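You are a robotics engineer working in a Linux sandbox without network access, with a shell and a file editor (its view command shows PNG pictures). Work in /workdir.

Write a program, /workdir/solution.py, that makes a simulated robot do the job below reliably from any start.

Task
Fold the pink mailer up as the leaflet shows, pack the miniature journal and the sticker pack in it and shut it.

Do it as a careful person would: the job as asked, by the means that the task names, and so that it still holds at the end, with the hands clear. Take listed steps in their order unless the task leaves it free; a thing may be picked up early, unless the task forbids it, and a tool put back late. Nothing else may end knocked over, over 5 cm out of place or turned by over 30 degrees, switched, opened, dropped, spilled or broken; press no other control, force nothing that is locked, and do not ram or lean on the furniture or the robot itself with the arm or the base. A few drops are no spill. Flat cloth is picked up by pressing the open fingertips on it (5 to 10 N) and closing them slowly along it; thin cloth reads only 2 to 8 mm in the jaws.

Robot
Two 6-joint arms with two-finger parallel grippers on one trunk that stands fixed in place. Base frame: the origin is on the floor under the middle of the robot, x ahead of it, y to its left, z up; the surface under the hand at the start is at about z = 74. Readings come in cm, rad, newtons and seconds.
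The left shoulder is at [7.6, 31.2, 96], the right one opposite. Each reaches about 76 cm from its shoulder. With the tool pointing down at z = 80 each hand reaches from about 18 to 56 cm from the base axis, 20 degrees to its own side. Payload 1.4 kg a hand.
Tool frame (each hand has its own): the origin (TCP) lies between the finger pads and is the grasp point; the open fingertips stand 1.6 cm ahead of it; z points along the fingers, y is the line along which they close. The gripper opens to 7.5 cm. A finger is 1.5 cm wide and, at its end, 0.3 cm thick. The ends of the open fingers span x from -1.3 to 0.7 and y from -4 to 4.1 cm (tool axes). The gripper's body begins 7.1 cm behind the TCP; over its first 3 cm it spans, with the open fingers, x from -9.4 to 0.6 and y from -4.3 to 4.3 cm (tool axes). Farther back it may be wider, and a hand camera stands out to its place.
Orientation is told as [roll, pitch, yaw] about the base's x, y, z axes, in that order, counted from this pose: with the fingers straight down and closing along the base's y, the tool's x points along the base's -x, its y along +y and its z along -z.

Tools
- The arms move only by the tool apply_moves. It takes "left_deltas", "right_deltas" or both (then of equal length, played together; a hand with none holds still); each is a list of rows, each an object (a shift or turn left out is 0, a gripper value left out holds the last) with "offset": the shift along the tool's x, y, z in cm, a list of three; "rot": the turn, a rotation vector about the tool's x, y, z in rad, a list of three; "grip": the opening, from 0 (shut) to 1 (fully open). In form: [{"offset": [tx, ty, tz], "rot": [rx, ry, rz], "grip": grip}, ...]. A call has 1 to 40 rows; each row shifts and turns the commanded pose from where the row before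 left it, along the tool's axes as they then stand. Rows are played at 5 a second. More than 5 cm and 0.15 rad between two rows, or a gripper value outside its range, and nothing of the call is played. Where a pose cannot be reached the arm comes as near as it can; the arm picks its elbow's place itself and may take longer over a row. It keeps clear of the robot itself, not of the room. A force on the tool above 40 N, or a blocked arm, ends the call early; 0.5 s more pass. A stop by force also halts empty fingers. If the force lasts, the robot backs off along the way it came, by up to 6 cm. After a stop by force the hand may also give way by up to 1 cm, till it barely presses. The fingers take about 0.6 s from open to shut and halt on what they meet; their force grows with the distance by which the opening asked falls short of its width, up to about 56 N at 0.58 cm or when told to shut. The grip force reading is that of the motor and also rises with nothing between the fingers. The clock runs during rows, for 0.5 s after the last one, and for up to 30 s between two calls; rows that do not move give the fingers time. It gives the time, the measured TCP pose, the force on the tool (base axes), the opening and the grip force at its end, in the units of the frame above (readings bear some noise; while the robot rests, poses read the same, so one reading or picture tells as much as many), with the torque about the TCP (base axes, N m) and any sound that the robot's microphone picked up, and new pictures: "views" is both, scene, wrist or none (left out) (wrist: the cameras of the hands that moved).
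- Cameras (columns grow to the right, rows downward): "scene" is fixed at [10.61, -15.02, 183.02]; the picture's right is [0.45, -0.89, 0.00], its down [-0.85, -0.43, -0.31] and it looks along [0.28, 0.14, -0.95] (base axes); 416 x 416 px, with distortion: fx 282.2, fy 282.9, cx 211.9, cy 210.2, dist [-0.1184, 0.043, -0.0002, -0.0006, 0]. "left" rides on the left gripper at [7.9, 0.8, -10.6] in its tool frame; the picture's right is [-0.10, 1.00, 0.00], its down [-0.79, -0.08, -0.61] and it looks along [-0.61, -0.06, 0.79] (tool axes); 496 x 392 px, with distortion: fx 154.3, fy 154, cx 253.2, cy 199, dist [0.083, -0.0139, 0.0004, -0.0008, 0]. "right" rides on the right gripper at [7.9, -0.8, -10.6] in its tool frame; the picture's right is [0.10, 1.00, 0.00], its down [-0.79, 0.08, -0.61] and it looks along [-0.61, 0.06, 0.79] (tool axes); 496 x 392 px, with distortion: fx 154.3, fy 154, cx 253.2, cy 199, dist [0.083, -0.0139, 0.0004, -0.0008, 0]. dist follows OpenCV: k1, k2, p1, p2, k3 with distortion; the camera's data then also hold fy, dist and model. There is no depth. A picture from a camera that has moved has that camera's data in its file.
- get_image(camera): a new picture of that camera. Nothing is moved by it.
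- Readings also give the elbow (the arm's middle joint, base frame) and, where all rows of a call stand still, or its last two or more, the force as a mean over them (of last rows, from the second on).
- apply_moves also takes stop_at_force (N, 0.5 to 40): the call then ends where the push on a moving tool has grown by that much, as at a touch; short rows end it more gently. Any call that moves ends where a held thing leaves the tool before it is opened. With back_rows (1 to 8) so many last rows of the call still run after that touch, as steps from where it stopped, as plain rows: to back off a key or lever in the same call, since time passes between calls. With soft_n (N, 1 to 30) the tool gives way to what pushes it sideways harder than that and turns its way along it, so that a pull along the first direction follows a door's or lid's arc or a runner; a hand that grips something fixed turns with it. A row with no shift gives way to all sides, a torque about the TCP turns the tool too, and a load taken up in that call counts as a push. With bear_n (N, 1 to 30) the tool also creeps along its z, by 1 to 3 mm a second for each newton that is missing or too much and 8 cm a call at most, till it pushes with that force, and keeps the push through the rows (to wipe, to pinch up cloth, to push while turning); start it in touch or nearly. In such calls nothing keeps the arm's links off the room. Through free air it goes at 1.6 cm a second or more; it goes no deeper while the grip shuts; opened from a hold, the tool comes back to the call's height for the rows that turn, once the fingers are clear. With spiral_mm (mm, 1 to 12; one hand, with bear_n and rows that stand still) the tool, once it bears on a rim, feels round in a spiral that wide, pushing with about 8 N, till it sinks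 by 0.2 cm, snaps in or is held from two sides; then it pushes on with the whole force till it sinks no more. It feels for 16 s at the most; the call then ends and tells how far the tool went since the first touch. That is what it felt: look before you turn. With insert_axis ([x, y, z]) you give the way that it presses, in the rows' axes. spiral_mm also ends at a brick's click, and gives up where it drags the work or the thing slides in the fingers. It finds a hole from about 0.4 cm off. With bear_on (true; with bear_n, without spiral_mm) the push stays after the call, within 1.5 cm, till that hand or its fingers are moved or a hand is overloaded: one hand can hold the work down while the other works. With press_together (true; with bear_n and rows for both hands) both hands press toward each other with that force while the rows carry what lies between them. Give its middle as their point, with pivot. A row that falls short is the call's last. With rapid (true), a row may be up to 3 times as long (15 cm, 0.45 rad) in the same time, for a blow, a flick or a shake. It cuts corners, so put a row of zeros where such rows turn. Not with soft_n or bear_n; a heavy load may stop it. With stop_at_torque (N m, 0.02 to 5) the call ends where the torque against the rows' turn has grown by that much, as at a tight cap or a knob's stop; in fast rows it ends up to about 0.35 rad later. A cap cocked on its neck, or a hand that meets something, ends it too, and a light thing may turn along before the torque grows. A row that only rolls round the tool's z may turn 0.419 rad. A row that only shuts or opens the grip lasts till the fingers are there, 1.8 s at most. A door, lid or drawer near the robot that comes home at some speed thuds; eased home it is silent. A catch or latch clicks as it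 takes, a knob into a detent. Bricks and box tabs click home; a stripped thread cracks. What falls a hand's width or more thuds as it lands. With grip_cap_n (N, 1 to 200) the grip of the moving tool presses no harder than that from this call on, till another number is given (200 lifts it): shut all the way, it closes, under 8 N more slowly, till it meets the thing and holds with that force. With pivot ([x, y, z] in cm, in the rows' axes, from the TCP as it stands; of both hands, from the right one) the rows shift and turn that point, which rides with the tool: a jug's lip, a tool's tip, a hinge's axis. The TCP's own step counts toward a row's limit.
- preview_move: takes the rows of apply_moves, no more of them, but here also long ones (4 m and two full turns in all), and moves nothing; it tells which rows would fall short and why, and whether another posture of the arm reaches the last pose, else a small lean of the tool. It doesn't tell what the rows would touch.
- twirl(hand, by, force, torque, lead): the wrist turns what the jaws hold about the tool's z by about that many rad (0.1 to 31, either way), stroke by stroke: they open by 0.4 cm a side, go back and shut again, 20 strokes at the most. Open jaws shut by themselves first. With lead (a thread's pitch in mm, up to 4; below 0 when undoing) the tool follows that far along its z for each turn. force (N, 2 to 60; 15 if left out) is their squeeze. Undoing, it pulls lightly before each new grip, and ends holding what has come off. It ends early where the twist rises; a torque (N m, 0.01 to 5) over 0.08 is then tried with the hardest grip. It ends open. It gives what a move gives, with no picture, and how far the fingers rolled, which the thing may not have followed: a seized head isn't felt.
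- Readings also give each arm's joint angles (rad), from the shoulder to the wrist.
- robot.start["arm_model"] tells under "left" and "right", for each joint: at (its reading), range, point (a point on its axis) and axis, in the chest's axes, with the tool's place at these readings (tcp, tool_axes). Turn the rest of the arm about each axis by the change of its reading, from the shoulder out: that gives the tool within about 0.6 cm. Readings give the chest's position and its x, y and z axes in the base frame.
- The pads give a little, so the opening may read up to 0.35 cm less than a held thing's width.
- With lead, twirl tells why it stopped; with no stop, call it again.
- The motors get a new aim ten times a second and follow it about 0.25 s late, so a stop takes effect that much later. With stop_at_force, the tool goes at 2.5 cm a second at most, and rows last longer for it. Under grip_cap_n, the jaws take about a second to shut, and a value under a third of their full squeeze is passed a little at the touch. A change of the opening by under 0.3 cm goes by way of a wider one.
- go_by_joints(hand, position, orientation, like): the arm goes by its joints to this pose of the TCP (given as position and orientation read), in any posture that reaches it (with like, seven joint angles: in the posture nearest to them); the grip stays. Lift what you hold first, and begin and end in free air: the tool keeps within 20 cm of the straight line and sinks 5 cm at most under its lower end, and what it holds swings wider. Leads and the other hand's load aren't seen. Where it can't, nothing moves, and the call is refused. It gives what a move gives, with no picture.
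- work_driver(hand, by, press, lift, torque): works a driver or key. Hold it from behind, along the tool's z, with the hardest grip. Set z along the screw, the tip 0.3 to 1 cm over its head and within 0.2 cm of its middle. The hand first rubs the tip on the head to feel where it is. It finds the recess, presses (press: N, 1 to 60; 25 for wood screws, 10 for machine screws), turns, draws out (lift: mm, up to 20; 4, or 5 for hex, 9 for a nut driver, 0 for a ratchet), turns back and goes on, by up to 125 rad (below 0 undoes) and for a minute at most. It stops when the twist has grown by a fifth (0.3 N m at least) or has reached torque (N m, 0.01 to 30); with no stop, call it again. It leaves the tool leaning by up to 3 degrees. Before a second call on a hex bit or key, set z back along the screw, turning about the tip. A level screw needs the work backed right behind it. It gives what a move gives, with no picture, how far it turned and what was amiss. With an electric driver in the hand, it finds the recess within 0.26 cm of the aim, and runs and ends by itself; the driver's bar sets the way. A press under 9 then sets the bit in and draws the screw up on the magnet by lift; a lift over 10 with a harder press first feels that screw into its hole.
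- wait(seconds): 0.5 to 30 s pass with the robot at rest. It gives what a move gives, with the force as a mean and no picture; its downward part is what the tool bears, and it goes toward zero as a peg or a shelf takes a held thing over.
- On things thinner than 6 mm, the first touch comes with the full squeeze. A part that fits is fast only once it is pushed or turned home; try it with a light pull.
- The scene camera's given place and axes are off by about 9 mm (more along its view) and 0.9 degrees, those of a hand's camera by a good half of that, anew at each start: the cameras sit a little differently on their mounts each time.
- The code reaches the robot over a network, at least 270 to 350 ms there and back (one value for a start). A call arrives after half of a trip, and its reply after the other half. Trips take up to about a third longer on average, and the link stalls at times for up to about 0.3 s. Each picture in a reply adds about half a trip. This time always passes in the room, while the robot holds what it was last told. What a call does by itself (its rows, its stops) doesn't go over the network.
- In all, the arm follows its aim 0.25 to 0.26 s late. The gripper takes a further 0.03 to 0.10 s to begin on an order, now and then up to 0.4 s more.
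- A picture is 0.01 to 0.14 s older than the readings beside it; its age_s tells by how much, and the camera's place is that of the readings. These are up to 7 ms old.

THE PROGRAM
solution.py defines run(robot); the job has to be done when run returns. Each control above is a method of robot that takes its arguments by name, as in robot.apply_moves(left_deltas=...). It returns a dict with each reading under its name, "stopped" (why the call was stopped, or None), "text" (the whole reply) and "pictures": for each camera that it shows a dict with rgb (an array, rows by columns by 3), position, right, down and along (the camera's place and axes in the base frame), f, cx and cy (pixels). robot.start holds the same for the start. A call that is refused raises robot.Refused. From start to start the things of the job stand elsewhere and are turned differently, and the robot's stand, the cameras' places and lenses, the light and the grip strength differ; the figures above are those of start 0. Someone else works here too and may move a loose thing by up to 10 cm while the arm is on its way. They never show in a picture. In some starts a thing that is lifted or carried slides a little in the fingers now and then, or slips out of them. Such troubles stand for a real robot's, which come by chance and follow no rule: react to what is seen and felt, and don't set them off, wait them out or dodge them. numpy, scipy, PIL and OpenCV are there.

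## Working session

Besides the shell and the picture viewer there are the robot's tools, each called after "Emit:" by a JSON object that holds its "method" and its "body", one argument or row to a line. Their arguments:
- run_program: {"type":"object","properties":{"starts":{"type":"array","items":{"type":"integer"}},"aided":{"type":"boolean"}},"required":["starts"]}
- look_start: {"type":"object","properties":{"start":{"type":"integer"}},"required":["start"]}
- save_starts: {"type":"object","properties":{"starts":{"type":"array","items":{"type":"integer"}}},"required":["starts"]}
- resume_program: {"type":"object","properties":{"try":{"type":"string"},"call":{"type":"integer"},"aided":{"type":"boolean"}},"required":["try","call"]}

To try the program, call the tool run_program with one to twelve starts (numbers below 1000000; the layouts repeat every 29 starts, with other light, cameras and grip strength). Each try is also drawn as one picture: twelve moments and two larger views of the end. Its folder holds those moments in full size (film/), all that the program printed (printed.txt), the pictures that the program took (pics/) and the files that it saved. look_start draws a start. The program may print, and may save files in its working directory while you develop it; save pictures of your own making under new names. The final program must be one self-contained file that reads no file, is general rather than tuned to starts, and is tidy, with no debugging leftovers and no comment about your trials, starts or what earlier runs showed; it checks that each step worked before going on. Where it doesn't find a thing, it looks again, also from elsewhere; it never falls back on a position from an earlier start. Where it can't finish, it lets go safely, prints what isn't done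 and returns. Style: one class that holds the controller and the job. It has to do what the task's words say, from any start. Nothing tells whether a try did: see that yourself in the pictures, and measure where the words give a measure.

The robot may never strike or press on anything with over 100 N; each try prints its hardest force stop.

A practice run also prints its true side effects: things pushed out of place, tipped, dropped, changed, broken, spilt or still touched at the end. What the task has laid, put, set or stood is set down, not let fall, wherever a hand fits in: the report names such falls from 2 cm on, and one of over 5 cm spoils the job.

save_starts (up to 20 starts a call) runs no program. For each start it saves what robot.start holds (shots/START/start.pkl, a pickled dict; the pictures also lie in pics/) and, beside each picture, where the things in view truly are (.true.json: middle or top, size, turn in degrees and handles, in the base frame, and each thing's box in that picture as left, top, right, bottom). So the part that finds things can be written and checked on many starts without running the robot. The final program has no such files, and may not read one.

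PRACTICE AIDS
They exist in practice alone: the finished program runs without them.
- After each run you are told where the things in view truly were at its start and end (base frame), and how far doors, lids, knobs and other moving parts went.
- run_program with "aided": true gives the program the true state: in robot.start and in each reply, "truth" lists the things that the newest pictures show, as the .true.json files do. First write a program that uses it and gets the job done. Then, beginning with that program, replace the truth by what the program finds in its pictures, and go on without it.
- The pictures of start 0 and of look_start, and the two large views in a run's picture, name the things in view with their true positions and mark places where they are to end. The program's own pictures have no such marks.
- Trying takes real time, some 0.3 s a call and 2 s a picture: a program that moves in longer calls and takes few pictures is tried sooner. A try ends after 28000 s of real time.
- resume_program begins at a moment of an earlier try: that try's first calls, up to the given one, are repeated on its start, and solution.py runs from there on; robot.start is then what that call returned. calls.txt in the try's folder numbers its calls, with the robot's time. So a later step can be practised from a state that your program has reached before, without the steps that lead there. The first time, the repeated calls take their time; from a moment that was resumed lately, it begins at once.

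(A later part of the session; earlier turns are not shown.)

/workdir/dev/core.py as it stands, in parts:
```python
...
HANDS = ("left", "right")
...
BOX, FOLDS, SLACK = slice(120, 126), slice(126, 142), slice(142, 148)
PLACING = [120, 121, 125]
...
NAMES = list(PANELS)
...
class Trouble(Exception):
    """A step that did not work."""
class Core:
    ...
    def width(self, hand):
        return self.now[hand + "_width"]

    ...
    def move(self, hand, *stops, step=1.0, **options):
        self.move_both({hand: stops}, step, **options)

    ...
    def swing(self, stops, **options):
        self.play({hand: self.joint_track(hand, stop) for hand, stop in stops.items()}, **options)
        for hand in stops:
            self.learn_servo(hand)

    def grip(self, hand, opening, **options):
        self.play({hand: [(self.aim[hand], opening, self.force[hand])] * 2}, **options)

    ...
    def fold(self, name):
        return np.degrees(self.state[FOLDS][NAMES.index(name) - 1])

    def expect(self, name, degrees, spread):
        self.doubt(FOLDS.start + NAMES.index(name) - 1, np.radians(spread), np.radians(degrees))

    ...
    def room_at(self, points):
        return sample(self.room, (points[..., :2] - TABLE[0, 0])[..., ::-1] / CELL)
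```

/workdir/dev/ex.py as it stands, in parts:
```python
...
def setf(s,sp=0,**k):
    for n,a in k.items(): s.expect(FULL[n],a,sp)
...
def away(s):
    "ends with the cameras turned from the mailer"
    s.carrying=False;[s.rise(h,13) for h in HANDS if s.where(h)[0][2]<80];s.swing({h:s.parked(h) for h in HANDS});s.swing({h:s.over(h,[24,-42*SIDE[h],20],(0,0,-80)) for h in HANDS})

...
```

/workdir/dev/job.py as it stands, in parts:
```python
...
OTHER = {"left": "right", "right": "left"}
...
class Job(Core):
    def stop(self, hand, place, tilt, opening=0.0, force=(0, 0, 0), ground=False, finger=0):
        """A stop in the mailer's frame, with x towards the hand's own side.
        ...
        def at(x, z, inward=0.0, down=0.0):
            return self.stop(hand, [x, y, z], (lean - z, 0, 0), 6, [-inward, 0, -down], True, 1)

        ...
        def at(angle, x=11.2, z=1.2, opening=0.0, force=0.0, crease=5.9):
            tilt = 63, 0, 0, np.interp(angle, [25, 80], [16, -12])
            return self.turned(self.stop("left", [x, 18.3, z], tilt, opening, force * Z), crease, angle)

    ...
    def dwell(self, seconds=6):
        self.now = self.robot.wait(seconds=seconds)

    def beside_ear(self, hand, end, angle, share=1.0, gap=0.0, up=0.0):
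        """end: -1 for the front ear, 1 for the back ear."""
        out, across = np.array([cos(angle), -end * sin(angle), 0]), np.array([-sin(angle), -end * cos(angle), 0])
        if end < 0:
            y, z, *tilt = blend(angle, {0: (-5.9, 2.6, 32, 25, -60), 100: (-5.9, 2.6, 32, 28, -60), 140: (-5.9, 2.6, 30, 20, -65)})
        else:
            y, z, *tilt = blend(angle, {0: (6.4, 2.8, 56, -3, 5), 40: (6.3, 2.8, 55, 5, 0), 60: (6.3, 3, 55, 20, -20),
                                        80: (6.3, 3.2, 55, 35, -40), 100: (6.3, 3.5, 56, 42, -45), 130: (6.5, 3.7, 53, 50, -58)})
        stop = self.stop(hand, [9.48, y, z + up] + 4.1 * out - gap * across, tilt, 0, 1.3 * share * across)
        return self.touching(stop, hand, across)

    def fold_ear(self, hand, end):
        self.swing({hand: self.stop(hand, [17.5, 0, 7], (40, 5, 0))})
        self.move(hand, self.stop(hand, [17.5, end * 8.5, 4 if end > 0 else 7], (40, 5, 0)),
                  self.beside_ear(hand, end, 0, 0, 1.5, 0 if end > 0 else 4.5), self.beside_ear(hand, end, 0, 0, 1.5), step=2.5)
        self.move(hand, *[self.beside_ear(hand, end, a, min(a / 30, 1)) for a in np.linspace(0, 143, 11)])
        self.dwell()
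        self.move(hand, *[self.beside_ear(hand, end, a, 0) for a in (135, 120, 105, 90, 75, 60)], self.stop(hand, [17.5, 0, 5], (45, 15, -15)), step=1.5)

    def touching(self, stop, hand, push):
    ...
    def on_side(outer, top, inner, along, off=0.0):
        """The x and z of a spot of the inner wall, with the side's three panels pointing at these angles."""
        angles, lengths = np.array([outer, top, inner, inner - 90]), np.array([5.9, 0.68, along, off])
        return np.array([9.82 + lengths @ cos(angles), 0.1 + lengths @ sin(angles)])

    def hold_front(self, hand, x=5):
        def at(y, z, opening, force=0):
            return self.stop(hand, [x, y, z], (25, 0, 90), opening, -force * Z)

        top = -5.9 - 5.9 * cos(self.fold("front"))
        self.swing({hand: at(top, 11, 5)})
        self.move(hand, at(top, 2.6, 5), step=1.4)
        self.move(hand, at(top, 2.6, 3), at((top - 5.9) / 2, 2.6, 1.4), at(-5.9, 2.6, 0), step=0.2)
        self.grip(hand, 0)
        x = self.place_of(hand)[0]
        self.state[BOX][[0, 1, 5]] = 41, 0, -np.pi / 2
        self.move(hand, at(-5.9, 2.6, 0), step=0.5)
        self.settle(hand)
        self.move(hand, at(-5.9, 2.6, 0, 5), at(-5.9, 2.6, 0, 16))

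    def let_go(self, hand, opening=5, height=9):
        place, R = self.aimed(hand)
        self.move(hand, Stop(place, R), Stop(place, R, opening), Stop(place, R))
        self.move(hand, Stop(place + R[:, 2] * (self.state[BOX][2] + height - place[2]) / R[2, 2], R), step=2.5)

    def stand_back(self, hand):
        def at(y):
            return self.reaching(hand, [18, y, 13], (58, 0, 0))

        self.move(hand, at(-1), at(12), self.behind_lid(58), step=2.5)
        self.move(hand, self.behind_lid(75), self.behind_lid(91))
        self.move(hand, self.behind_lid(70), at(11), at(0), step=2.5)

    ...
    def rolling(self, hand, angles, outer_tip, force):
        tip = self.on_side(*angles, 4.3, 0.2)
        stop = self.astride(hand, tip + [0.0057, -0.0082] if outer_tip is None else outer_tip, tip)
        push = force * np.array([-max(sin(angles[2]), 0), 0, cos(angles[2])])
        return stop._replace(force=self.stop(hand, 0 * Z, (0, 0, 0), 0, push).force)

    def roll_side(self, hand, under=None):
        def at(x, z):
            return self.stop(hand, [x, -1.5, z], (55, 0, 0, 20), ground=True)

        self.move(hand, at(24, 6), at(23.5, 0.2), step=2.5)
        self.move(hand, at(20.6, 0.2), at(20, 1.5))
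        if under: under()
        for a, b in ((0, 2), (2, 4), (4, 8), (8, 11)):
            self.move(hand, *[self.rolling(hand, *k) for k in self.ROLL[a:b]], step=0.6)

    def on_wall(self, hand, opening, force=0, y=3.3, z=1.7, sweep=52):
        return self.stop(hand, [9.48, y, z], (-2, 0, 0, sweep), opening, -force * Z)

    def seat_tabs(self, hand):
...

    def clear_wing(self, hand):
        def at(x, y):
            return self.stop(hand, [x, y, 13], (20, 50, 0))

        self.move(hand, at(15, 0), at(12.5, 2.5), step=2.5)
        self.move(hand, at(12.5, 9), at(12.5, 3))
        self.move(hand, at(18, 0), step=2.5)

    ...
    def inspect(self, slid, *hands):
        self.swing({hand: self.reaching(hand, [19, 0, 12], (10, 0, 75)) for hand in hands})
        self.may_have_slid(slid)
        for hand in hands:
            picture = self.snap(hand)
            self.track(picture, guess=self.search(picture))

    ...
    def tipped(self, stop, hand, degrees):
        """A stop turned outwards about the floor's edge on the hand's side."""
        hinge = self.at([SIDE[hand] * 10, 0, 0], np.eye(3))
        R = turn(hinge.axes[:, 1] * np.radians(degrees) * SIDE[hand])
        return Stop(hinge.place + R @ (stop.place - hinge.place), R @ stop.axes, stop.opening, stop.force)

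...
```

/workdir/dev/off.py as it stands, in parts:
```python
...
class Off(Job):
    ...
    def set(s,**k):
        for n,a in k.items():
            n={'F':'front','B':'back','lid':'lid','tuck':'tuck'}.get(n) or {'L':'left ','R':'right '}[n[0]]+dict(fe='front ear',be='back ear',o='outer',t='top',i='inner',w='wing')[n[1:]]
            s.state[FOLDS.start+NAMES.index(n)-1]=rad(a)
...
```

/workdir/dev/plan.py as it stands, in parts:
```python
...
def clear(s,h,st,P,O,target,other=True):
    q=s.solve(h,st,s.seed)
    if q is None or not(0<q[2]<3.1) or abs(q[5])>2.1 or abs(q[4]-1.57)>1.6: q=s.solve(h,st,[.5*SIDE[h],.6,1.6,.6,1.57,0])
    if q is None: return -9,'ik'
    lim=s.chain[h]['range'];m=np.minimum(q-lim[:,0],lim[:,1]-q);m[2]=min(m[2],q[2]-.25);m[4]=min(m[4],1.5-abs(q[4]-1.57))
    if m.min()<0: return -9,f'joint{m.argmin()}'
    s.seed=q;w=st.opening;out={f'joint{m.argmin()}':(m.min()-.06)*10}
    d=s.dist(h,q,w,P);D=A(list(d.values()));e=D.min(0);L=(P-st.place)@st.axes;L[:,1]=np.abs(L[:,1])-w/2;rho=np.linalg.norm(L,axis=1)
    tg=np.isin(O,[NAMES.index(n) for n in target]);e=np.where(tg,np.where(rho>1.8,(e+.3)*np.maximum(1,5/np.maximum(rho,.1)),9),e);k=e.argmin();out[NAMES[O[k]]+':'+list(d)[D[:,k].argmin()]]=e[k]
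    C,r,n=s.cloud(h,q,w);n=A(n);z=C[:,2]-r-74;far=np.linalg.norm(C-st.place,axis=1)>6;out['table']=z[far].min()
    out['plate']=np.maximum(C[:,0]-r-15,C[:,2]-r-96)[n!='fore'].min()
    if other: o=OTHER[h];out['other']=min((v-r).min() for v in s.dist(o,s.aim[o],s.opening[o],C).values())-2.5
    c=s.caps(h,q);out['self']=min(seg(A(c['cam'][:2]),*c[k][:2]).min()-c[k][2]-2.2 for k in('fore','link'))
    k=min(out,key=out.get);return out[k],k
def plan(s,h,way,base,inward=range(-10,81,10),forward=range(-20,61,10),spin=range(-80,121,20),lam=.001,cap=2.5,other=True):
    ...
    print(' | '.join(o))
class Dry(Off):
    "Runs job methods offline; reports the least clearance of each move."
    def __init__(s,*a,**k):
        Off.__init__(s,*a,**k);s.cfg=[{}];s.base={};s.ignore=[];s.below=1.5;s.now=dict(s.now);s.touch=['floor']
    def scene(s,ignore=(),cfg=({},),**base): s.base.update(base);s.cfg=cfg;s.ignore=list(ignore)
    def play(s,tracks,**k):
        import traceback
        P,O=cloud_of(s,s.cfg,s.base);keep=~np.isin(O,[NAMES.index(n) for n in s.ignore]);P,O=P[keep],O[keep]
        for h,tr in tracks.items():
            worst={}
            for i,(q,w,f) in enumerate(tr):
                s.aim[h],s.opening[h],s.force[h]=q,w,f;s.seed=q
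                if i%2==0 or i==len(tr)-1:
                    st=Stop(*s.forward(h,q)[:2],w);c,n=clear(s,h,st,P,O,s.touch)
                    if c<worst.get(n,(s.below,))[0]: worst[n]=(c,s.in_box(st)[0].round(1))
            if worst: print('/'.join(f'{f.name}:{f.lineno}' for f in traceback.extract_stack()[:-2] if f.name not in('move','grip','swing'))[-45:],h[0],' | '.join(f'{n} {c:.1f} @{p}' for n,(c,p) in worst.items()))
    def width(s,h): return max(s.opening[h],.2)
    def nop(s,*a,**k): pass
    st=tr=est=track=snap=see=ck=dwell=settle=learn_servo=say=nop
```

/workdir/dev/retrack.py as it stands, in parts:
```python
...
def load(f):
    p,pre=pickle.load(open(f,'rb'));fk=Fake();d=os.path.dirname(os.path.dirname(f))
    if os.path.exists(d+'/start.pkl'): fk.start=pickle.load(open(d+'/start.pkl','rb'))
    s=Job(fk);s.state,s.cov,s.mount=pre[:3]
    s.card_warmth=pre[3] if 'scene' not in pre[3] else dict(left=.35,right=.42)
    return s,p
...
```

View /workdir/view/a.png

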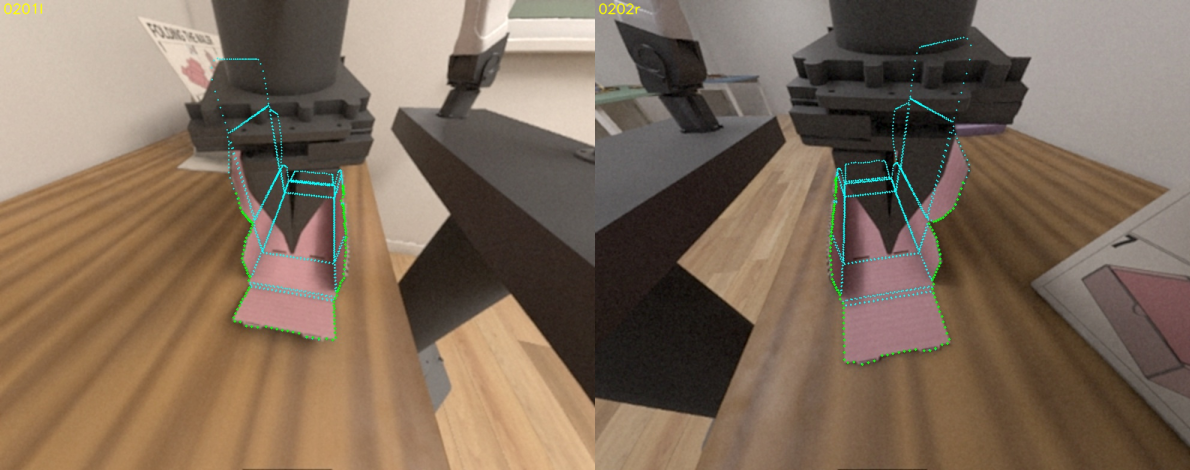

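```bash
cd /workdir && ls shots | tr '\n' ' '; python3 - <<'E'
import json,glob,os
for d in sorted(glob.glob('/workdir/shots/*'),key=lambda p:int(os.path.basename(p)) if os.path.basename(p).isdigit() else 999):
    T={}
    for f in glob.glob(d+'/**/*.true.json',recursive=True):
        j=json.load(open(f));j=j if isinstance(j,list) else j.get('things',[])
        for t in j: T[t['name']]=t
    print(os.path.basename(d),[(n[:4],[round(v) for v in t['centre'][:2]],round(t['yaw'])) for n,t in T.items() if not n.startswith('pink mailer ') and 'centre' in t],T.get('leaflet',{}).get('size'))
E
```

```text
0 1 10 11 12 13 14 15 16 17 18 19 2 20 21 22 23 24 25 26 27 28 29 3 30 31 32 33 34 35 36 37 38 39 4 5 6 7 8 9 0 [('pink', [35, 1], -55), ('mini', [53, 29], 120), ('stic', [38, -26], -54)] None
1 [('pink', [38, -1], -84), ('mini', [32, 42], 28), ('stic', [27, -28], 44)] None
2 [('pink', [40, -1], 38), ('mini', [44, 32], 25), ('stic', [52, -25], -94)] None
3 [('pink', [48, -3], -8), ('mini', [41, 36], -58), ('stic', [59, -34], -29)] None
4 [('pink', [38, -8], -89), ('mini', [33, 30], 143), ('stic', [36, -40], 162)] None
5 [('pink', [47, 11], -126), ('mini', [48, 37], 79), ('stic', [68, -16], 175)] None
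6 [('pink', [44, 9], -65), ('mini', [37, 38], 145), ('stic', [56, -27], 17)] None
7 [('pink', [51, 8], 8), ('mini', [36, 47], 131), ('stic', [40, -10], 88)] None
8 [('pink', [43, -7], 56), ('mini', [36, 23], 67), ('stic', [34, -38], 1)] None
9 [('pink', [49, -10], -124), ('mini', [43, 18], 102), ('stic', [44, -37], -142)] None
10 [('pink', [35, 4], -87), ('mini', [28, 41], 121), ('stic', [44, -25], -48)] None
11 [('pink', [45, -7], -102), ('mini', [50, 32], 38), ('stic', [61, -34], 35)] None
12 [('pink', [41, 10], -76), ('mini', [53, 38], 105), ('stic', [46, -18], 0)] None
13 [('pink', [43, 13], -58), ('mini', [42, 52], -90), ('stic', [41, -17], -162)] None
14 [('pink', [38, 7], -105), ('mini', [36, 39], 61), ('stic', [45, -34], -111), ('leaf', [72, -35], -101)] [42.0, 19.3, 26.5]
15 [('pink', [40, 8], -101), ('mini', [52, 36], 58), ('stic', [27, -25], 143)] None
16 [('pink', [52, 6], 137), ('mini', [45, 38], 140), ('stic', [40, -33], -20)] None
17 [('pink', [50, 16], -136), ('mini', [53, 42], 81), ('stic', [45, -13], 104)] None
18 [('pink', [48, -2], -162), ('mini', [35, 40], 84), ('stic', [42, -37], 4)] None
19 [('pink', [47, -4], -127), ('mini', [33, 26], -7), ('stic', [45, -48], -153)] None
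20 [('pink', [42, 11], -149), ('mini', [30, 33], -1), ('stic', [35, -18], 173)] None
21 [('pink', [48, -1], -55), ('mini', [49, 38], -69), ('stic', [37, -28], -89)] None
22 [('pink', [35, -17], -53), ('mini', [40, 19], -74), ('stic', [28, -38], -175)] None
23 [('pink', [52, 2], 8), ('mini', [32, 47], 40), ('stic', [43, -36], 7)] None
24 [('pink', [47, 14], -157), ('mini', [44, 36], -124), ('stic', [41, -27], 163)] None
25 [('pink', [48, 12], -173), ('mini', [42, 31], -128), ('stic', [37, -22], -98)] None
26 [('pink', [45, -1], -56), ('mini', [42, 27], 132), ('stic', [56, -33], 163)] None
27 [('pink', [44, -6], -54), ('mini', [38, 28], 101), ('stic', [37, -34], 58)] None
28 [('pink', [45, 2], -83), ('mini', [44, 45], -84), ('stic', [32, -39], -132)] None
29 [('pink', [35, 1], -55), ('mini', [53, 29], 120), ('stic', [38, -26], -54)] None
30 [('pink', [38, -1], -84), ('mini', [32, 42], 28), ('stic', [27, -28], 44)] None
31 [('pink', [40, -1], 38), ('mini', [44, 32], 25), ('stic', [52, -25], -94)] None
32 [('pink', [48, -3], -8), ('mini', [41, 36], -58), ('stic', [59, -34], -29)] None
33 [('pink', [38, -8], -89), ('mini', [33, 30], 143), ('stic', [36, -40], 162)] None
34 [('pink', [47, 11], -126), ('mini', [48, 37], 79), ('stic', [68, -16], 175)] None
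35 [('pink', [44, 9], -65), ('mini', [37, 38], 145), ('stic', [56, -27], 17)] None
36 [('pink', [51, 8], 8), ('mini', [36, 47], 131), ('stic', [40, -10], 88), ('leaf', [70, -27], -83)] [42.0, 19.3, 26.5]
37 [('pink', [43, -7], 56), ('mini', [36, 23], 67), ('stic', [34, -38], 1)] None
38 [('pink', [49, -10], -124), ('mini', [43, 18], 102), ('stic', [44, -37], -142)] None
39 [('pink', [35, 4], -87), ('mini', [28, 41], 121), ('stic', [44, -25], -48)] None
```

```bash
cd /workdir && python3 - <<'E'
p='/workdir/dev/job.py';t=open(p).read()
t=t.replace('''        self.state[BOX][[0, 1, 5]] = 41, 0, -np.pi / 2
''','''        self.state[PLACING] = self.bench
        self.expect("front", 90, 2)
''')
t=t.replace('''80: (6.3, 3.2, 55, 35, -40), 100: (6.3, 3.5, 56, 42, -45), 130: (6.5, 3.7, 53, 50, -58)})''','''80: (6.3, 3.2, 55, 35, -40), 100: (6.4, 3.3, 56, 42, -45), 130: (6.7, 3.3, 53, 50, -58)})''')
t=t.replace('''        self.move(hand, *[self.beside_ear(hand, end, a, min(a / 30, 1)) for a in np.linspace(0, 143, 11)])
        self.dwell()
        self.move(hand, *[self.beside_ear(hand, end, a, 0) for a in (135, 120, 105, 90, 75, 60)], self.stop(hand, [17.5, 0, 5], (45, 15, -15)), step=1.5)
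''','''        for part in np.array_split(np.linspace(0, 155, 12), 4):
            self.move(hand, *[self.beside_ear(hand, end, a, min(a / 30, 1)) for a in part])
        self.dwell()
        self.move(hand, *[self.beside_ear(hand, end, a, 0) for a in (140, 120, 105, 90, 75, 60)], self.stop(hand, [17.5, 0, 5], (45, 15, -15)), step=1.5)
        self.expect(f"{hand} {'front' if end < 0 else 'back'} ear", 85, 35)
''')
t=t.replace('''    def clear_wing(self, hand):''','''    def hold_wall(self, hand, force=10):
        return self.on_wall(hand, 0, force, 0, 2.5, 30)

    def clear_wing(self, hand):''')
open(p,'w').write(t)
p='/workdir/dev/plan.py';t=open(p).read()
t=t.replace("    if other: o=OTHER[h]","    out['room']=(s.room_at(C)-r+.15*(C[:,2]-74)).min()\n    if other: o=OTHER[h]")
t+='''    def inspect(s,slid,*hands): s.search=s.nop;Job.inspect(s,slid,*hands)
def dry(run,ck='cal'):
    d=pickle.load(open(f'/workdir/runs/{run}/ck_{ck}.pkl','rb'));s=Dry(*d['bench'][:2]);s.room,s.bench,s.items,s.edge=d['room'],d['bench'],d['items'],d['edge'];s.now['left_finger_force']=1;s.below=1.0
    print('==',run,s.bench);s.swing({h:s.stop(h,[19,0,12],(10,0,75)) for h in HANDS});return s
'''
open(p,'w').write(t)
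E
cat > /tmp/d1.py <<'E'
import sys;sys.path.insert(0,'/workdir/dev')
from plan import *
for r in ('080_start7','080_start22','079_start5'):
    s=dry(r);h,o=HANDS
    s.scene(ignore=[n for n in NAMES if n not in('lid','tuck','left wing','right wing')],F=90,B=82,Lw=14);s.set(F=87,B=82)
    s.hold_front(o);s.inspect(1,h);s.fold_ear(h,-1);s.fold_ear(h,1);s.inspect(1,h);s.stand_back(h);s.roll_side(h);s.seat_tabs(h)
    s.let_go(o);s.inspect(1,o);s.fold_ear(o,-1);s.fold_ear(o,1);s.inspect(1,o);s.clear_wing(o);s.roll_side(o);s.seat_tabs(o)
E
python3 /tmp/d1.py 2>&1 | sed 's/<module>:.\/\?//' | cut -c1-150
```

```text
== 080_start7 [39.   10.   -1.57]
fold_ear:414 l left wing:body 0.0 @[-6.   4.6  3.3]
fold_ear:416 l left wing:body 0.7 @[-6.6  3.8  3.3]
stand_back:456 l left wing:fing -1.0 @[-6.   6.4 13. ]
stand_back:457 l left wing:fing 0.1 @[-6.   8.7 12.5] | joint3 0.6 @[-18.  11.  13.]
roll_side:474 l table 0.7 @[-23.5  -1.5   0.5]
roll_side:475 l table 0.7 @[-20.6  -1.5   0.5]
roll_side:478 l other 0.6 @[-8.  -1.5  3.5]
roll_side:478 l other 0.3 @[-8.2 -1.5  3.1]
seat_tabs:484 l other 0.6 @[-9.5  2.2  1.8]
seat_tabs:485 l other 0.7 @[-9.5  3.3  1.7]
seat_tabs:488 l other 0.7 @[-9.5  3.3  1.7]
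seat_tabs:489 l other 0.7 @[-9.5  3.3  1.7]
seat_tabs:490 l other 0.7 @[-9.5  3.3  1.7]
seat_tabs:488 l other 0.7 @[-9.5  3.3  1.7]
seat_tabs:489 l other 0.7 @[-9.5  3.3  1.7]
seat_tabs:490 l other 0.7 @[-9.5  3.3  1.7]
seat_tabs:488 l other 0.7 @[-9.5  3.3  1.7]
seat_tabs:489 l other 0.7 @[-9.5  3.3  1.7]
seat_tabs:490 l other 0.7 @[-9.5  3.3  1.7]
seat_tabs:493 l other 0.6 @[-9.5  2.6  1.9]
let_go:448 r other 0.9 @[ 5.  -5.9  2.6]
fold_ear:411 r room -1.1 @[13.6  8.5  2.8]
fold_ear:414 r room -0.9 @[13.6  7.8  2.8]
fold_ear:414 r right wing:body 0.4 @[6.  4.6 3.3]
fold_ear:416 r right wing:body 0.9 @[6.6 3.8 3.3]
clear_wing:504 r right wing:tip -0.2 @[12.5  9.  13. ]
roll_side:474 r table 0.7 @[23.5 -1.5  0.5]
roll_side:475 r table 0.7 @[22.5 -1.5  0.5]
== 080_start22 [39.    2.   -1.57]
fold_ear:414 l left wing:body 0.0 @[-6.   4.6  3.3]
fold_ear:416 l left wing:body 0.7 @[-6.6  3.8  3.3]
stand_back:455 l joint3 0.9 @[-18.  12.  13.]
stand_back:456 l left wing:fing -1.0 @[-6.   6.4 13. ]
stand_back:457 l left wing:fing 0.1 @[-6.   8.7 12.5]
roll_side:474 l table 0.7 @[-23.5  -1.5   0.5]
roll_side:475 l table 0.7 @[-20.6  -1.5   0.5]
roll_side:478 l other 0.6 @[-8.  -1.5  3.5]
roll_side:478 l other 0.3 @[-8.2 -1.5  3.1]
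seat_tabs:484 l other 0.6 @[-9.5  2.2  1.8]
seat_tabs:485 l other 0.6 @[-9.5  3.3  1.7]
seat_tabs:488 l other 0.6 @[-9.5  3.3  1.7]
seat_tabs:489 l other 0.6 @[-9.5  3.3  1.7]
seat_tabs:490 l other 0.6 @[-9.5  3.3  1.7]
seat_tabs:488 l other 0.6 @[-9.5  3.3  1.7]
seat_tabs:489 l other 0.6 @[-9.5  3.3  1.7]
seat_tabs:490 l other 0.6 @[-9.5  3.3  1.7]
seat_tabs:488 l other 0.6 @[-9.5  3.3  1.7]
seat_tabs:489 l other 0.6 @[-9.5  3.3  1.7]
seat_tabs:490 l other 0.6 @[-9.5  3.3  1.7]
seat_tabs:493 l other 0.6 @[-9.5  3.3  1.7]
let_go:448 r other 0.9 @[ 5.  -5.9  2.6]
fold_ear:411 r room 0.3 @[13.6  8.5  2.8]
fold_ear:414 r right wing:body 0.4 @[6.  4.6 3.3]
fold_ear:416 r right wing:body 0.9 @[6.6 3.8 3.3]
clear_wing:504 r right wing:tip -0.2 @[12.5  9.  13. ]
roll_side:474 r table 0.7 @[23.5 -1.5  0.5]
roll_side:475 r table 0.7 @[22.5 -1.5  0.5]
== 079_start5 [43.5   2.   -1.57]
fold_ear:414 l left wing:body 0.0 @[-6.   4.6  3.3]
fold_ear:416 l left wing:body 0.7 @[-6.6  3.8  3.3]
stand_back:456 l left wing:fing -1.0 @[-6.   6.4 13. ]
stand_back:457 l left wing:fing 0.1 @[-6.   8.7 12.5]
roll_side:474 l table 0.7 @[-23.5  -1.5   0.5]
roll_side:475 l table 0.7 @[-20.6  -1.5   0.5]
roll_side:478 l other 0.6 @[-8.  -1.5  3.5]
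roll_side:478 l other 0.3 @[-8.2 -1.5  3.1]
seat_tabs:484 l other 0.6 @[-9.5  2.2  1.8]
seat_tabs:485 l other 0.7 @[-9.5  3.3  1.7]
seat_tabs:488 l other 0.7 @[-9.5  3.3  1.7]
seat_tabs:489 l other 0.7 @[-9.5  3.3  1.7]
seat_tabs:490 l other 0.7 @[-9.5  3.3  1.7]
seat_tabs:488 l other 0.7 @[-9.5  3.3  1.7]
seat_tabs:489 l other 0.7 @[-9.5  3.3  1.7]
seat_tabs:490 l other 0.7 @[-9.5  3.3  1.7]
seat_tabs:488 l other 0.7 @[-9.5  3.3  1.7]
seat_tabs:489 l other 0.7 @[-9.5  3.3  1.7]
seat_tabs:490 l other 0.7 @[-9.5  3.3  1.7]
seat_tabs:493 l other 0.6 @[-9.5  2.6  1.9]
let_go:448 r other 0.9 @[ 5.  -5.9  2.6]
fold_ear:414 r right wing:body 0.4 @[6.  4.6 3.3]
fold_ear:416 r right wing:body 0.9 @[6.6 3.8 3.3]
clear_wing:504 r right wing:tip -0.2 @[12.5  9.  13. ]
roll_side:474 r table 0.7 @[23.5 -1.5  0.5]
roll_side:475 r table 0.7 @[22.5 -1.5  0.5]
```

```bash
cd /workdir && python3 - <<'E'
p='/workdir/dev/job.py';t=open(p).read()
t=t.replace('''        stop = self.stop(hand, [9.48, y, z + up] + 4.1 * out - gap * across, tilt,''','''            tilt.append(np.interp(angle, [0, 40], [16, 0]))
        stop = self.stop(hand, [9.48, y, z + up] + 4.1 * out - gap * across, tilt,''')
t=t.replace("self.beside_ear(hand, end, 0, 0, 1.5, 0 if end > 0 else 4.5), self.beside_ear(hand, end, 0, 0, 1.5), step=2.5)","self.beside_ear(hand, end, 0, 0, 1.7, 0 if end > 0 else 4.5), self.beside_ear(hand, end, 0, 0, 1.7), step=2)")
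t=t.replace("[17.5, end * 8.5, 4 if end > 0 else 7], (40, 5, 0))","[17.5, end * 8.5, 4 if end > 0 else 7], (40, 5, 0, 8 + 8 * end))")
open(p,'w').write(t)
p='/workdir/dev/plan.py';t=open(p).read()
t=t.replace("            if worst: print(","            fn=[f.name for f in traceback.extract_stack()][1];worst={n:v for n,v in worst.items() if v[0]<SEEN.get((fn,h,n),9)-.35};SEEN.update({(fn,h,n):v[0] for n,v in worst.items()})\n            if worst: print(").replace("class Dry(","SEEN={}\nclass Dry(")
open(p,'w').write(t)
E
python3 /tmp/d1.py 2>&1 | sed 's/<module>:.\/\?//' | cut -c1-150 | grep -E "==|room|Err"
dev/X 084_start7 back ,away <<'E'
def exp(s):
    h,o=HANDS;s.helped=1
    s.hold_front(o);s.inspect(1,h);s.ck('held');s.fold_ear(h,-1);s.fold_ear(h,1);s.expect('back',72,10);s.inspect(.5,h);s.ck('ears');s.stand_back(h);s.ck('stood');s.roll_side(h);assert s.seat_tabs(h)
    s.grip(h,0);s.move(h,s.hold_wall(h));s.let_go(o);setf(s,1,Lfe=90,Lbe=90,Lo=90,Lt=87,Li=93);s.expect('back',85,3);s.inspect(1,o);s.ck('left');s.fold_ear(o,-1);s.fold_ear(o,1);s.expect('right wing',10,15);s.inspect(1,o);s.ck('rears')
    if s.fold('right wing')>12: s.clear_wing(o)
    s.move(h,s.hold_wall(h,2),s.tipped(s.hold_wall(h,2),h,7))
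    s.roll_side(o,lambda: s.move(h,s.hold_wall(h,2),s.hold_wall(h,14)));s.ck('tent');assert s.seat_tabs(o);s.ck('tray')
    s.let_go(o);s.let_go(h)
E
```

```text
== 080_start7 [39.   10.   -1.57]
== 080_start22 [39.    2.   -1.57]
== 079_start5 [43.5   2.   -1.57]
```

Emit:
{"method": "resume_program", "body": {
  "try": "084_start7",
  "call": 202,
  "aided": true
}}

```text
start 7: the program ran to its end; ended at 626 s after 51 calls; force stops 0; side effects: mailer front is still touched; mailer right dust is still touched; picture: runs/085_start7/film.png
truly, at the start (base frame, cm): pink mailer middle [50.9, 7.6, 74.1], turned 8.0 degrees; miniature journal middle [36.3, 47.4, 74.9], turned 131.0 degrees; pink mailer inside top [50.8, 8.0, 74.3], turned 8.0 degrees; sticker pack middle [39.8, -9.8, 74.8], turned 88.0 degrees; pink mailer left lid wing middle [37.6, 23.5, 74.1], turned to 0.0 degrees (shut 90.0, open 0.0); pink mailer lid middle [48.3, 25.0, 74.1], turned to -0.0 degrees (shut 90.0, open 0.0); pink mailer tuck flap middle [47.1, 33.2, 74.1], turned to -0.0 degrees (shut 90.0, open 0.0); pink mailer left back ear middle [37.7, 14.5, 74.1], turned to 0.0 degrees (shut 90.0, open 0.0); pink mailer back wall middle [49.6, 16.4, 74.1], turned to -0.0 degrees (shut 90.0, open 0.0); pink mailer left outer wall middle [38.2, 5.7, 74.1], turned to -0.0 degrees (shut 90.0, open 0.0); pink mailer left wall top middle [35.0, 5.3, 74.1], turned to 0.0 degrees (shut 90.0, open 0.0); pink mailer right lid wing middle [59.1, 26.7, 74.1], turned to 0.0 degrees (shut 90.0, open 0.0); pink mailer left inner wall middle [31.8, 4.8, 74.1], turned to 0.0 degrees (shut 90.0, open 0.0); pink mailer right back ear middle [61.6, 18.0, 74.1], turned to 0.0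 degrees (shut 90.0, open 0.0); pink mailer left front ear middle [40.2, -2.8, 74.1], turned to -0.0 degrees (shut 90.0, open 0.0); pink mailer right outer wall middle [63.6, 9.5, 74.1], turned to -0.0 degrees (shut 90.0, open 0.0)
truly, at the end (base frame, cm): pink mailer middle [25.9, -45.1, 84.4], turned 101.0 degrees; miniature journal middle [43.6, 51.8, 74.9], turned 90.0 degrees; pink mailer inside top [25.8, -45.0, 84.0], turned 101.0 degrees; sticker pack middle [41.6, -42.6, 74.8], turned 75.0 degrees; pink mailer front wall middle [26.2, -48.0, 92.8], turned to 0.1 degrees (shut 90.0, open 0.0); pink mailer right front ear middle [24.1, -36.6, 96.5], turned to -0.5 degrees (shut 90.0, open 0.0); pink mailer right outer wall middle [23.6, -33.2, 88.5], turned to 0.7 degrees (shut 90.0, open 0.0); pink mailer left front ear middle [26.5, -58.9, 89.0], turned to 41.1 degrees (shut 90.0, open 0.0); pink mailer right inner wall middle [21.7, -27.4, 90.5], turned to -0.4 degrees (shut 90.0, open 0.0); pink mailer back wall middle [23.1, -43.3, 77.5], turned to 64.8 degrees (shut 90.0, open 0.0); pink mailer right back ear middle [21.1, -32.1, 81.4], turned to -0.4 degrees (shut 90.0, open 0.0); pink mailer left outer wall middle [29.8, -56.2, 80.5], turned to -36.0 degrees (shut 90.0, open 0.0); pink mailer left back ear middle [23.8, -53.1, 76.8], turned to 90.4 degrees (shut 90.0, open 0.0); pink mailer right lid wing middle [13.1, -37.2, 77.4], turned to 124.6 degrees (shut 90.0, open 0.0); pink mailer left wall top middle [32.1, -58.4, 79.7], turned to 9.0 degrees (shut 90.0, open 0.0); pink mailer lid middle [15.3, -43.5, 73.6], turned to -2.4 degrees (shut 90.0, open 0.0)
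truly, parts that move: pink mailer left lid wing turns from 90 (shut) to 0 (open) degrees: 0 at the start, 0 to 29.1 on the way, 13.6 at the end; pink mailer lid turns from 90 (shut) to 0 (open) degrees: -0 at the start, -2.4 to 13.3 on the way, -2.4 at the end; pink mailer tuck flap turns from 90 (shut) to 0 (open) degrees: -0 at the start, -0 to 0.1 on the way, 0 at the end; pink mailer left back ear turns from 90 (shut) to 0 (open) degrees: 0 at the start, -9.1 to 160.2 on the way, 90.4 at the end; pink mailer back wall turns from 90 (shut) to 0 (open) degrees: -0 at the start, -0.7 to 110.2 on the way, 64.8 at the end; pink mailer left outer wall turns from 90 (shut) to 0 (open) degrees: -0 at the start, -36 to 12 on the way, -36 at the end; pink mailer left wall top turns from 90 (shut) to 0 (open) degrees: 0 at the start, 0 to 36.1 on the way, 9 at the end; pink mailer right lid wing turns from 90 (shut) to 0 (open) degrees: 0 at the start, 0 to 124.8 on the way, 124.6 at the end
```

```bash
cd /workdir && dev/L
```

```text
[0] BEGIN 06:50:37
[203] . hold_front:436 R(5.0 -6.4 11.0) w4.99/0.0 | M(39.1 9.0 0.2 -88.0 0.0) J(43.6 51.8 0.9 90.0 0.0) P(42.8 -42.2 0.8 90.0 0.0) F=83 B=82 Lt=14 Li=10 Lw=14
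[204] . hold_front:437 R(5.0 -6.5 2.6) w4.99/0.1
[205] . hold_front:438 R(4.8 -6.2 2.6) w0.22/55.9 | M(38.7 9.1 0.1 -88.0 0.0) F=90
[206] . hold_front:439 R(4.8 -6.2 2.6) w0.22/56.2
[207] . hold_front:443 R(4.8 -5.9 2.6) w0.22/56.1 | M(39.9 10.2 0.2 -90.0 0.0) B=78
[208] . hold_front:445 R(5.1 -6.2 2.3) e(0.2 -0.3 -0.3) f(0 0 -15) w0.22/55.9
[209] . inspect:544 L(-19.0 -0.1 12.0)
[210] track inspect:548 l 0.9 (39.4 10.3 0.2 -88.4) F=90~1 B=81~0 lid=2~1 Lo=2~1 Lt=15~2 Li=5~2 Lw=14~1
[210] CK held t 499.6 real 13 M(39.9 10.2 0.2 -90.0 0.0) F=90 B=78 Lt=14 Li=10 Lw=14
[211] . fold_ear:411 L(-17.6 -0.1 7.0)
[212] . fold_ear:412 L(-13.6 -8.1 2.7)
[213] . fold_ear:415 L(-13.1 -4.3 2.7) | Lfe=34
[214] . fold_ear:415 L(-11.2 -2.3 2.7) | Lfe=73
[215] . fold_ear:415 L(-8.2 -2.2 2.7) | Lfe=114
[216] . fold_ear:415 L(-6.6 -2.9 2.6) e(-0.5 0.7 0.0) f(3 -1 -2) | Lfe=136
[217] . dwell
[218] . fold_ear:417 L(-17.5 0.2 4.8) | Lfe=79
[219] . fold_ear:411 L(-17.5 0.0 7.1)
[220] . fold_ear:412 L(-13.6 8.6 2.6)
[221] . fold_ear:415 L(-13.4 5.1 2.7) f(0 -2 -0) | B=83 Lbe=19
[222] . fold_ear:415 L(-11.4 2.1 2.9) e(-0.0 -0.5 -0.2) f(2 1 0) | Lbe=70
[223] . fold_ear:415 L(-8.1 2.7 3.4) f(2 1 -1) | B=77 Lbe=116
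[224] . fold_ear:415 L(-6.1 4.5 3.3) f(2 1 -0) | B=66 Lbe=160
[225] . dwell
[226] . fold_ear:417 L(-17.4 -0.1 5.2) | Lbe=95
[227] . inspect:544 L(-19.0 -0.1 12.0)
[228] track inspect:548 l 0.89 (39.1 10.3 0.2 -89.3) F=92~1 B=66~1 lid=2~1 Lfe=85~35 Lbe=85~35 Lo=2~1 Lt=15~2 Li=5~2 Lw=14~1
[228] CK ears t 558.2 real 80 M(39.9 10.2 0.2 -90.0 0.0) F=90 B=66 Lfe=79 Lbe=95 Lt=14 Li=10 Lw=14
[229] . stand_back:456 L(-6.0 13.3 10.5)
[230] . stand_back:457 L(-5.9 6.3 13.1) | B=90
[231] . stand_back:458 L(-17.9 -0.0 13.2) | B=82
[231] CK stood t 573.2 real 99 M(39.9 10.2 0.2 -90.0 0.0) F=90 B=82 Lfe=79 Lbe=95 Lt=14 Li=10 Lw=14
[232] . roll_side:475 L(-23.5 -1.6 0.5)
[233] . roll_side:476 L(-20.2 -1.5 1.9) | Lo=4 Lt=18
[234] . roll_side:479 L(-15.1 -1.6 9.4) | Lo=0
[235] . roll_side:479 L(-9.4 -1.8 8.3) w5.82/0.1
[236] . roll_side:479 L(-8.3 -2.7 2.8) e(-0.3 -1.1 -0.7) w4.64/0.0
[237] . roll_side:479 L(-9.6 -1.7 1.6) w1.34/0.1 | Lfe=83
[238] . seat_tabs:485 L(-9.5 3.1 1.6) w1.54/0.0 | Lfe=79
[239] . seat_tabs:486 L(-9.8 2.6 0.9) e(-0.4 -0.7 -0.8) f(0 0 -14) w1.57/0.7 | Lfe=74
[240] . seat_tabs:489 L(-9.2 2.9 1.0) e(0.3 -0.4 -0.6) f(-1 -2 -12) w0.22/55.8 | B=78
[241] . seat_tabs:490 L(-9.2 2.9 1.0) e(0.3 -0.4 -0.6) f(-1 -2 -12) w0.32/6.8
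[242] . seat_tabs:491 L(-9.8 2.6 0.8) e(-0.3 -0.7 -0.9) f(-0 -2 -12) w1.63/0.7 | Lfe=75
[243] . seat_tabs:489 L(-9.3 2.8 0.9) e(0.2 -0.5 -0.8) f(-1 -4 -9) w0.22/56.2 | B=76
[244] . seat_tabs:490 L(-9.2 2.8 0.9) e(0.3 -0.4 -0.8) f(-1 -3 -10) w0.29/6.9
[245] . seat_tabs:491 L(-9.8 2.7 0.7) e(-0.3 -0.6 -1.0) f(-0 -3 -10) w1.60/0.8 | Lfe=74
[246] . seat_tabs:489 L(-9.3 2.8 0.8) e(0.2 -0.5 -0.9) f(-1 -5 -9) w0.22/55.0 |
[247] . seat_tabs:490 L(-9.3 2.8 0.8) e(0.2 -0.5 -0.9) f(-1 -5 -8) w0.29/6.9
[248] . seat_tabs:491 L(-9.8 2.7 0.6) e(-0.3 -0.6 -1.1) f(-0 -4 -9) w1.60/1.0 | Lfe=75
[249] . seat_tabs:494 L(-9.3 0.2 2.5) f(-0 -1 2) w1.60/0.1 | Lfe=71
[249] EXC AssertionError() ['exp:5']
[253] END t 625.7 real 163 06:53:21
```

```bash
cd /workdir && python3 - <<'E'
p='/workdir/dev/job.py';t=open(p).read()
t=t.replace("tip = self.on_side(*angles, 4.3, 0.2)","tip = self.on_side(*angles, np.interp(angles[2], [45, 107, 140], [2.6, 3.2, 4.3]), 0.2)")
t=t.replace("self.move(hand, at(20.6, 0.2), at(20, 1.5))","self.move(hand, at(20.6, 0.2), at(19.5, 1))")
t=t.replace("np.linspace(0, 155, 12), 4)","np.linspace(0, 147 + 4 * end, 12), 2)")
t=t.replace("((0, 2), (2, 4), (4, 8), (8, 11))","((0, 1), (1, 2), (2, 3), (3, 4), (4, 8), (8, 11))")
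t=t.replace('''            self.grip(hand, 0)
            self.grip(hand, 0, grip_cap_n=3)''','''            self.grip(hand, 0)
            if self.width(hand) < 0.6:
                raise Trouble(f"the {hand} wall did not roll over")
            self.grip(hand, 0, grip_cap_n=3)''')
open(p,'w').write(t)
p='/workdir/dev/ex.py';t=open(p).read()
t=t.replace("s.carrying=False;[s.rise","s.carrying=False;[s.let_go(h) for h in HANDS if s.width(h)>.08 and s.opening[h]<2];[s.rise")
open(p,'w').write(t)
E
```

```text
(no output)
```

Emit:
{"method": "resume_program", "body": {
  "try": "084_start7",
  "call": 202,
  "aided": true
}}

```text
start 7: the program ran to its end; ended at 731 s after 90 calls; force stops 0; side effects: none; picture: runs/086_start7/film.png
truly, at the start (base frame, cm): pink mailer middle [50.9, 7.6, 74.1], turned 8.0 degrees; miniature journal middle [36.3, 47.4, 74.9], turned 131.0 degrees; pink mailer inside top [50.8, 8.0, 74.3], turned 8.0 degrees; sticker pack middle [39.8, -9.8, 74.8], turned 88.0 degrees; pink mailer left lid wing middle [37.6, 23.5, 74.1], turned to 0.0 degrees (shut 90.0, open 0.0); pink mailer lid middle [48.3, 25.0, 74.1], turned to -0.0 degrees (shut 90.0, open 0.0); pink mailer tuck flap middle [47.1, 33.2, 74.1], turned to -0.0 degrees (shut 90.0, open 0.0); pink mailer left back ear middle [37.7, 14.5, 74.1], turned to 0.0 degrees (shut 90.0, open 0.0); pink mailer back wall middle [49.6, 16.4, 74.1], turned to -0.0 degrees (shut 90.0, open 0.0); pink mailer left outer wall middle [38.2, 5.7, 74.1], turned to -0.0 degrees (shut 90.0, open 0.0); pink mailer left wall top middle [35.0, 5.3, 74.1], turned to 0.0 degrees (shut 90.0, open 0.0); pink mailer right lid wing middle [59.1, 26.7, 74.1], turned to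 0.0 degrees (shut 90.0, open 0.0); pink mailer left inner wall middle [31.8, 4.8, 74.1], turned to 0.0 degrees (shut 90.0, open 0.0); pink mailer right back ear middle [61.6, 18.0, 74.1], turned to 0.0 degrees (shut 90.0, open 0.0); pink mailer left front ear middle [40.2, -2.8, 74.1], turned to -0.0 degrees (shut 90.0, open 0.0); pink mailer right outer wall middle [63.6, 9.5, 74.1], turned to -0.0 degrees (shut 90.0, open 0.0)
truly, at the end (base frame, cm): pink mailer middle [41.9, 10.3, 74.1], turned -86.0 degrees; miniature journal middle [43.6, 51.8, 74.9], turned 90.0 degrees; pink mailer inside top [42.3, 10.3, 74.3], turned -86.0 degrees; sticker pack middle [42.8, -42.2, 74.8], turned 90.0 degrees; pink mailer left wall top middle [41.3, 19.8, 80.1], turned to 78.8 degrees (shut 90.0, open 0.0); pink mailer left front ear middle [38.1, 19.5, 77.0], turned to 89.5 degrees (shut 90.0, open 0.0); pink mailer left lid wing middle [47.8, 21.5, 85.9], turned to 13.5 degrees (shut 90.0, open 0.0); pink mailer left outer wall middle [41.3, 20.1, 77.1], turned to 89.6 degrees (shut 90.0, open 0.0); pink mailer left inner wall middle [41.4, 19.4, 77.3], turned to 100.4 degrees (shut 90.0, open 0.0); pink mailer left back ear middle [44.9, 20.0, 77.2], turned to 89.5 degrees (shut 90.0, open 0.0); pink mailer front wall middle [36.0, 9.9, 77.1], turned to 89.8 degrees (shut 90.0, open 0.0); pink mailer tuck flap middle [49.8, 10.7, 94.0], turned to 0.0 degrees (shut 90.0, open 0.0); pink mailer lid middle [49.0, 10.7, 85.7], turned to 0.5 degrees (shut 90.0, open 0.0); pink mailer back wall middle [48.1, 10.6, 77.1], turned to 83.9 degrees (shut 90.0, open 0.0)
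truly, parts that move: pink mailer left lid wing turns from 90 (shut) to 0 (open) degrees: 0 at the start, 0 to 13.8 on the way, 13.5 at the end; pink mailer lid turns from 90 (shut) to 0 (open) degrees: -0 at the start, -0 to 1.4 on the way, 0.5 at the end; pink mailer tuck flap turns from 90 (shut) to 0 (open) degrees: -0 at the start, -0 to -0 on the way, 0 at the end; pink mailer left back ear turns from 90 (shut) to 0 (open) degrees: 0 at the start, -0.8 to 156.7 on the way, 89.5 at the end; pink mailer back wall turns from 90 (shut) to 0 (open) degrees: -0 at the start, -0 to 89.8 on the way, 83.9 at the end; pink mailer left outer wall turns from 90 (shut) to 0 (open) degrees: -0 at the start, -0 to 90.4 on the way, 89.6 at the end; pink mailer left wall top turns from 90 (shut) to 0 (open) degrees: 0 at the start, 0 to 80.3 on the way, 78.8 at the end; pink mailer right lid wing turns from 90 (shut) to 0 (open) degrees: 0 at the start, 0 to 0.3 on the way, 0.3 at the end
```

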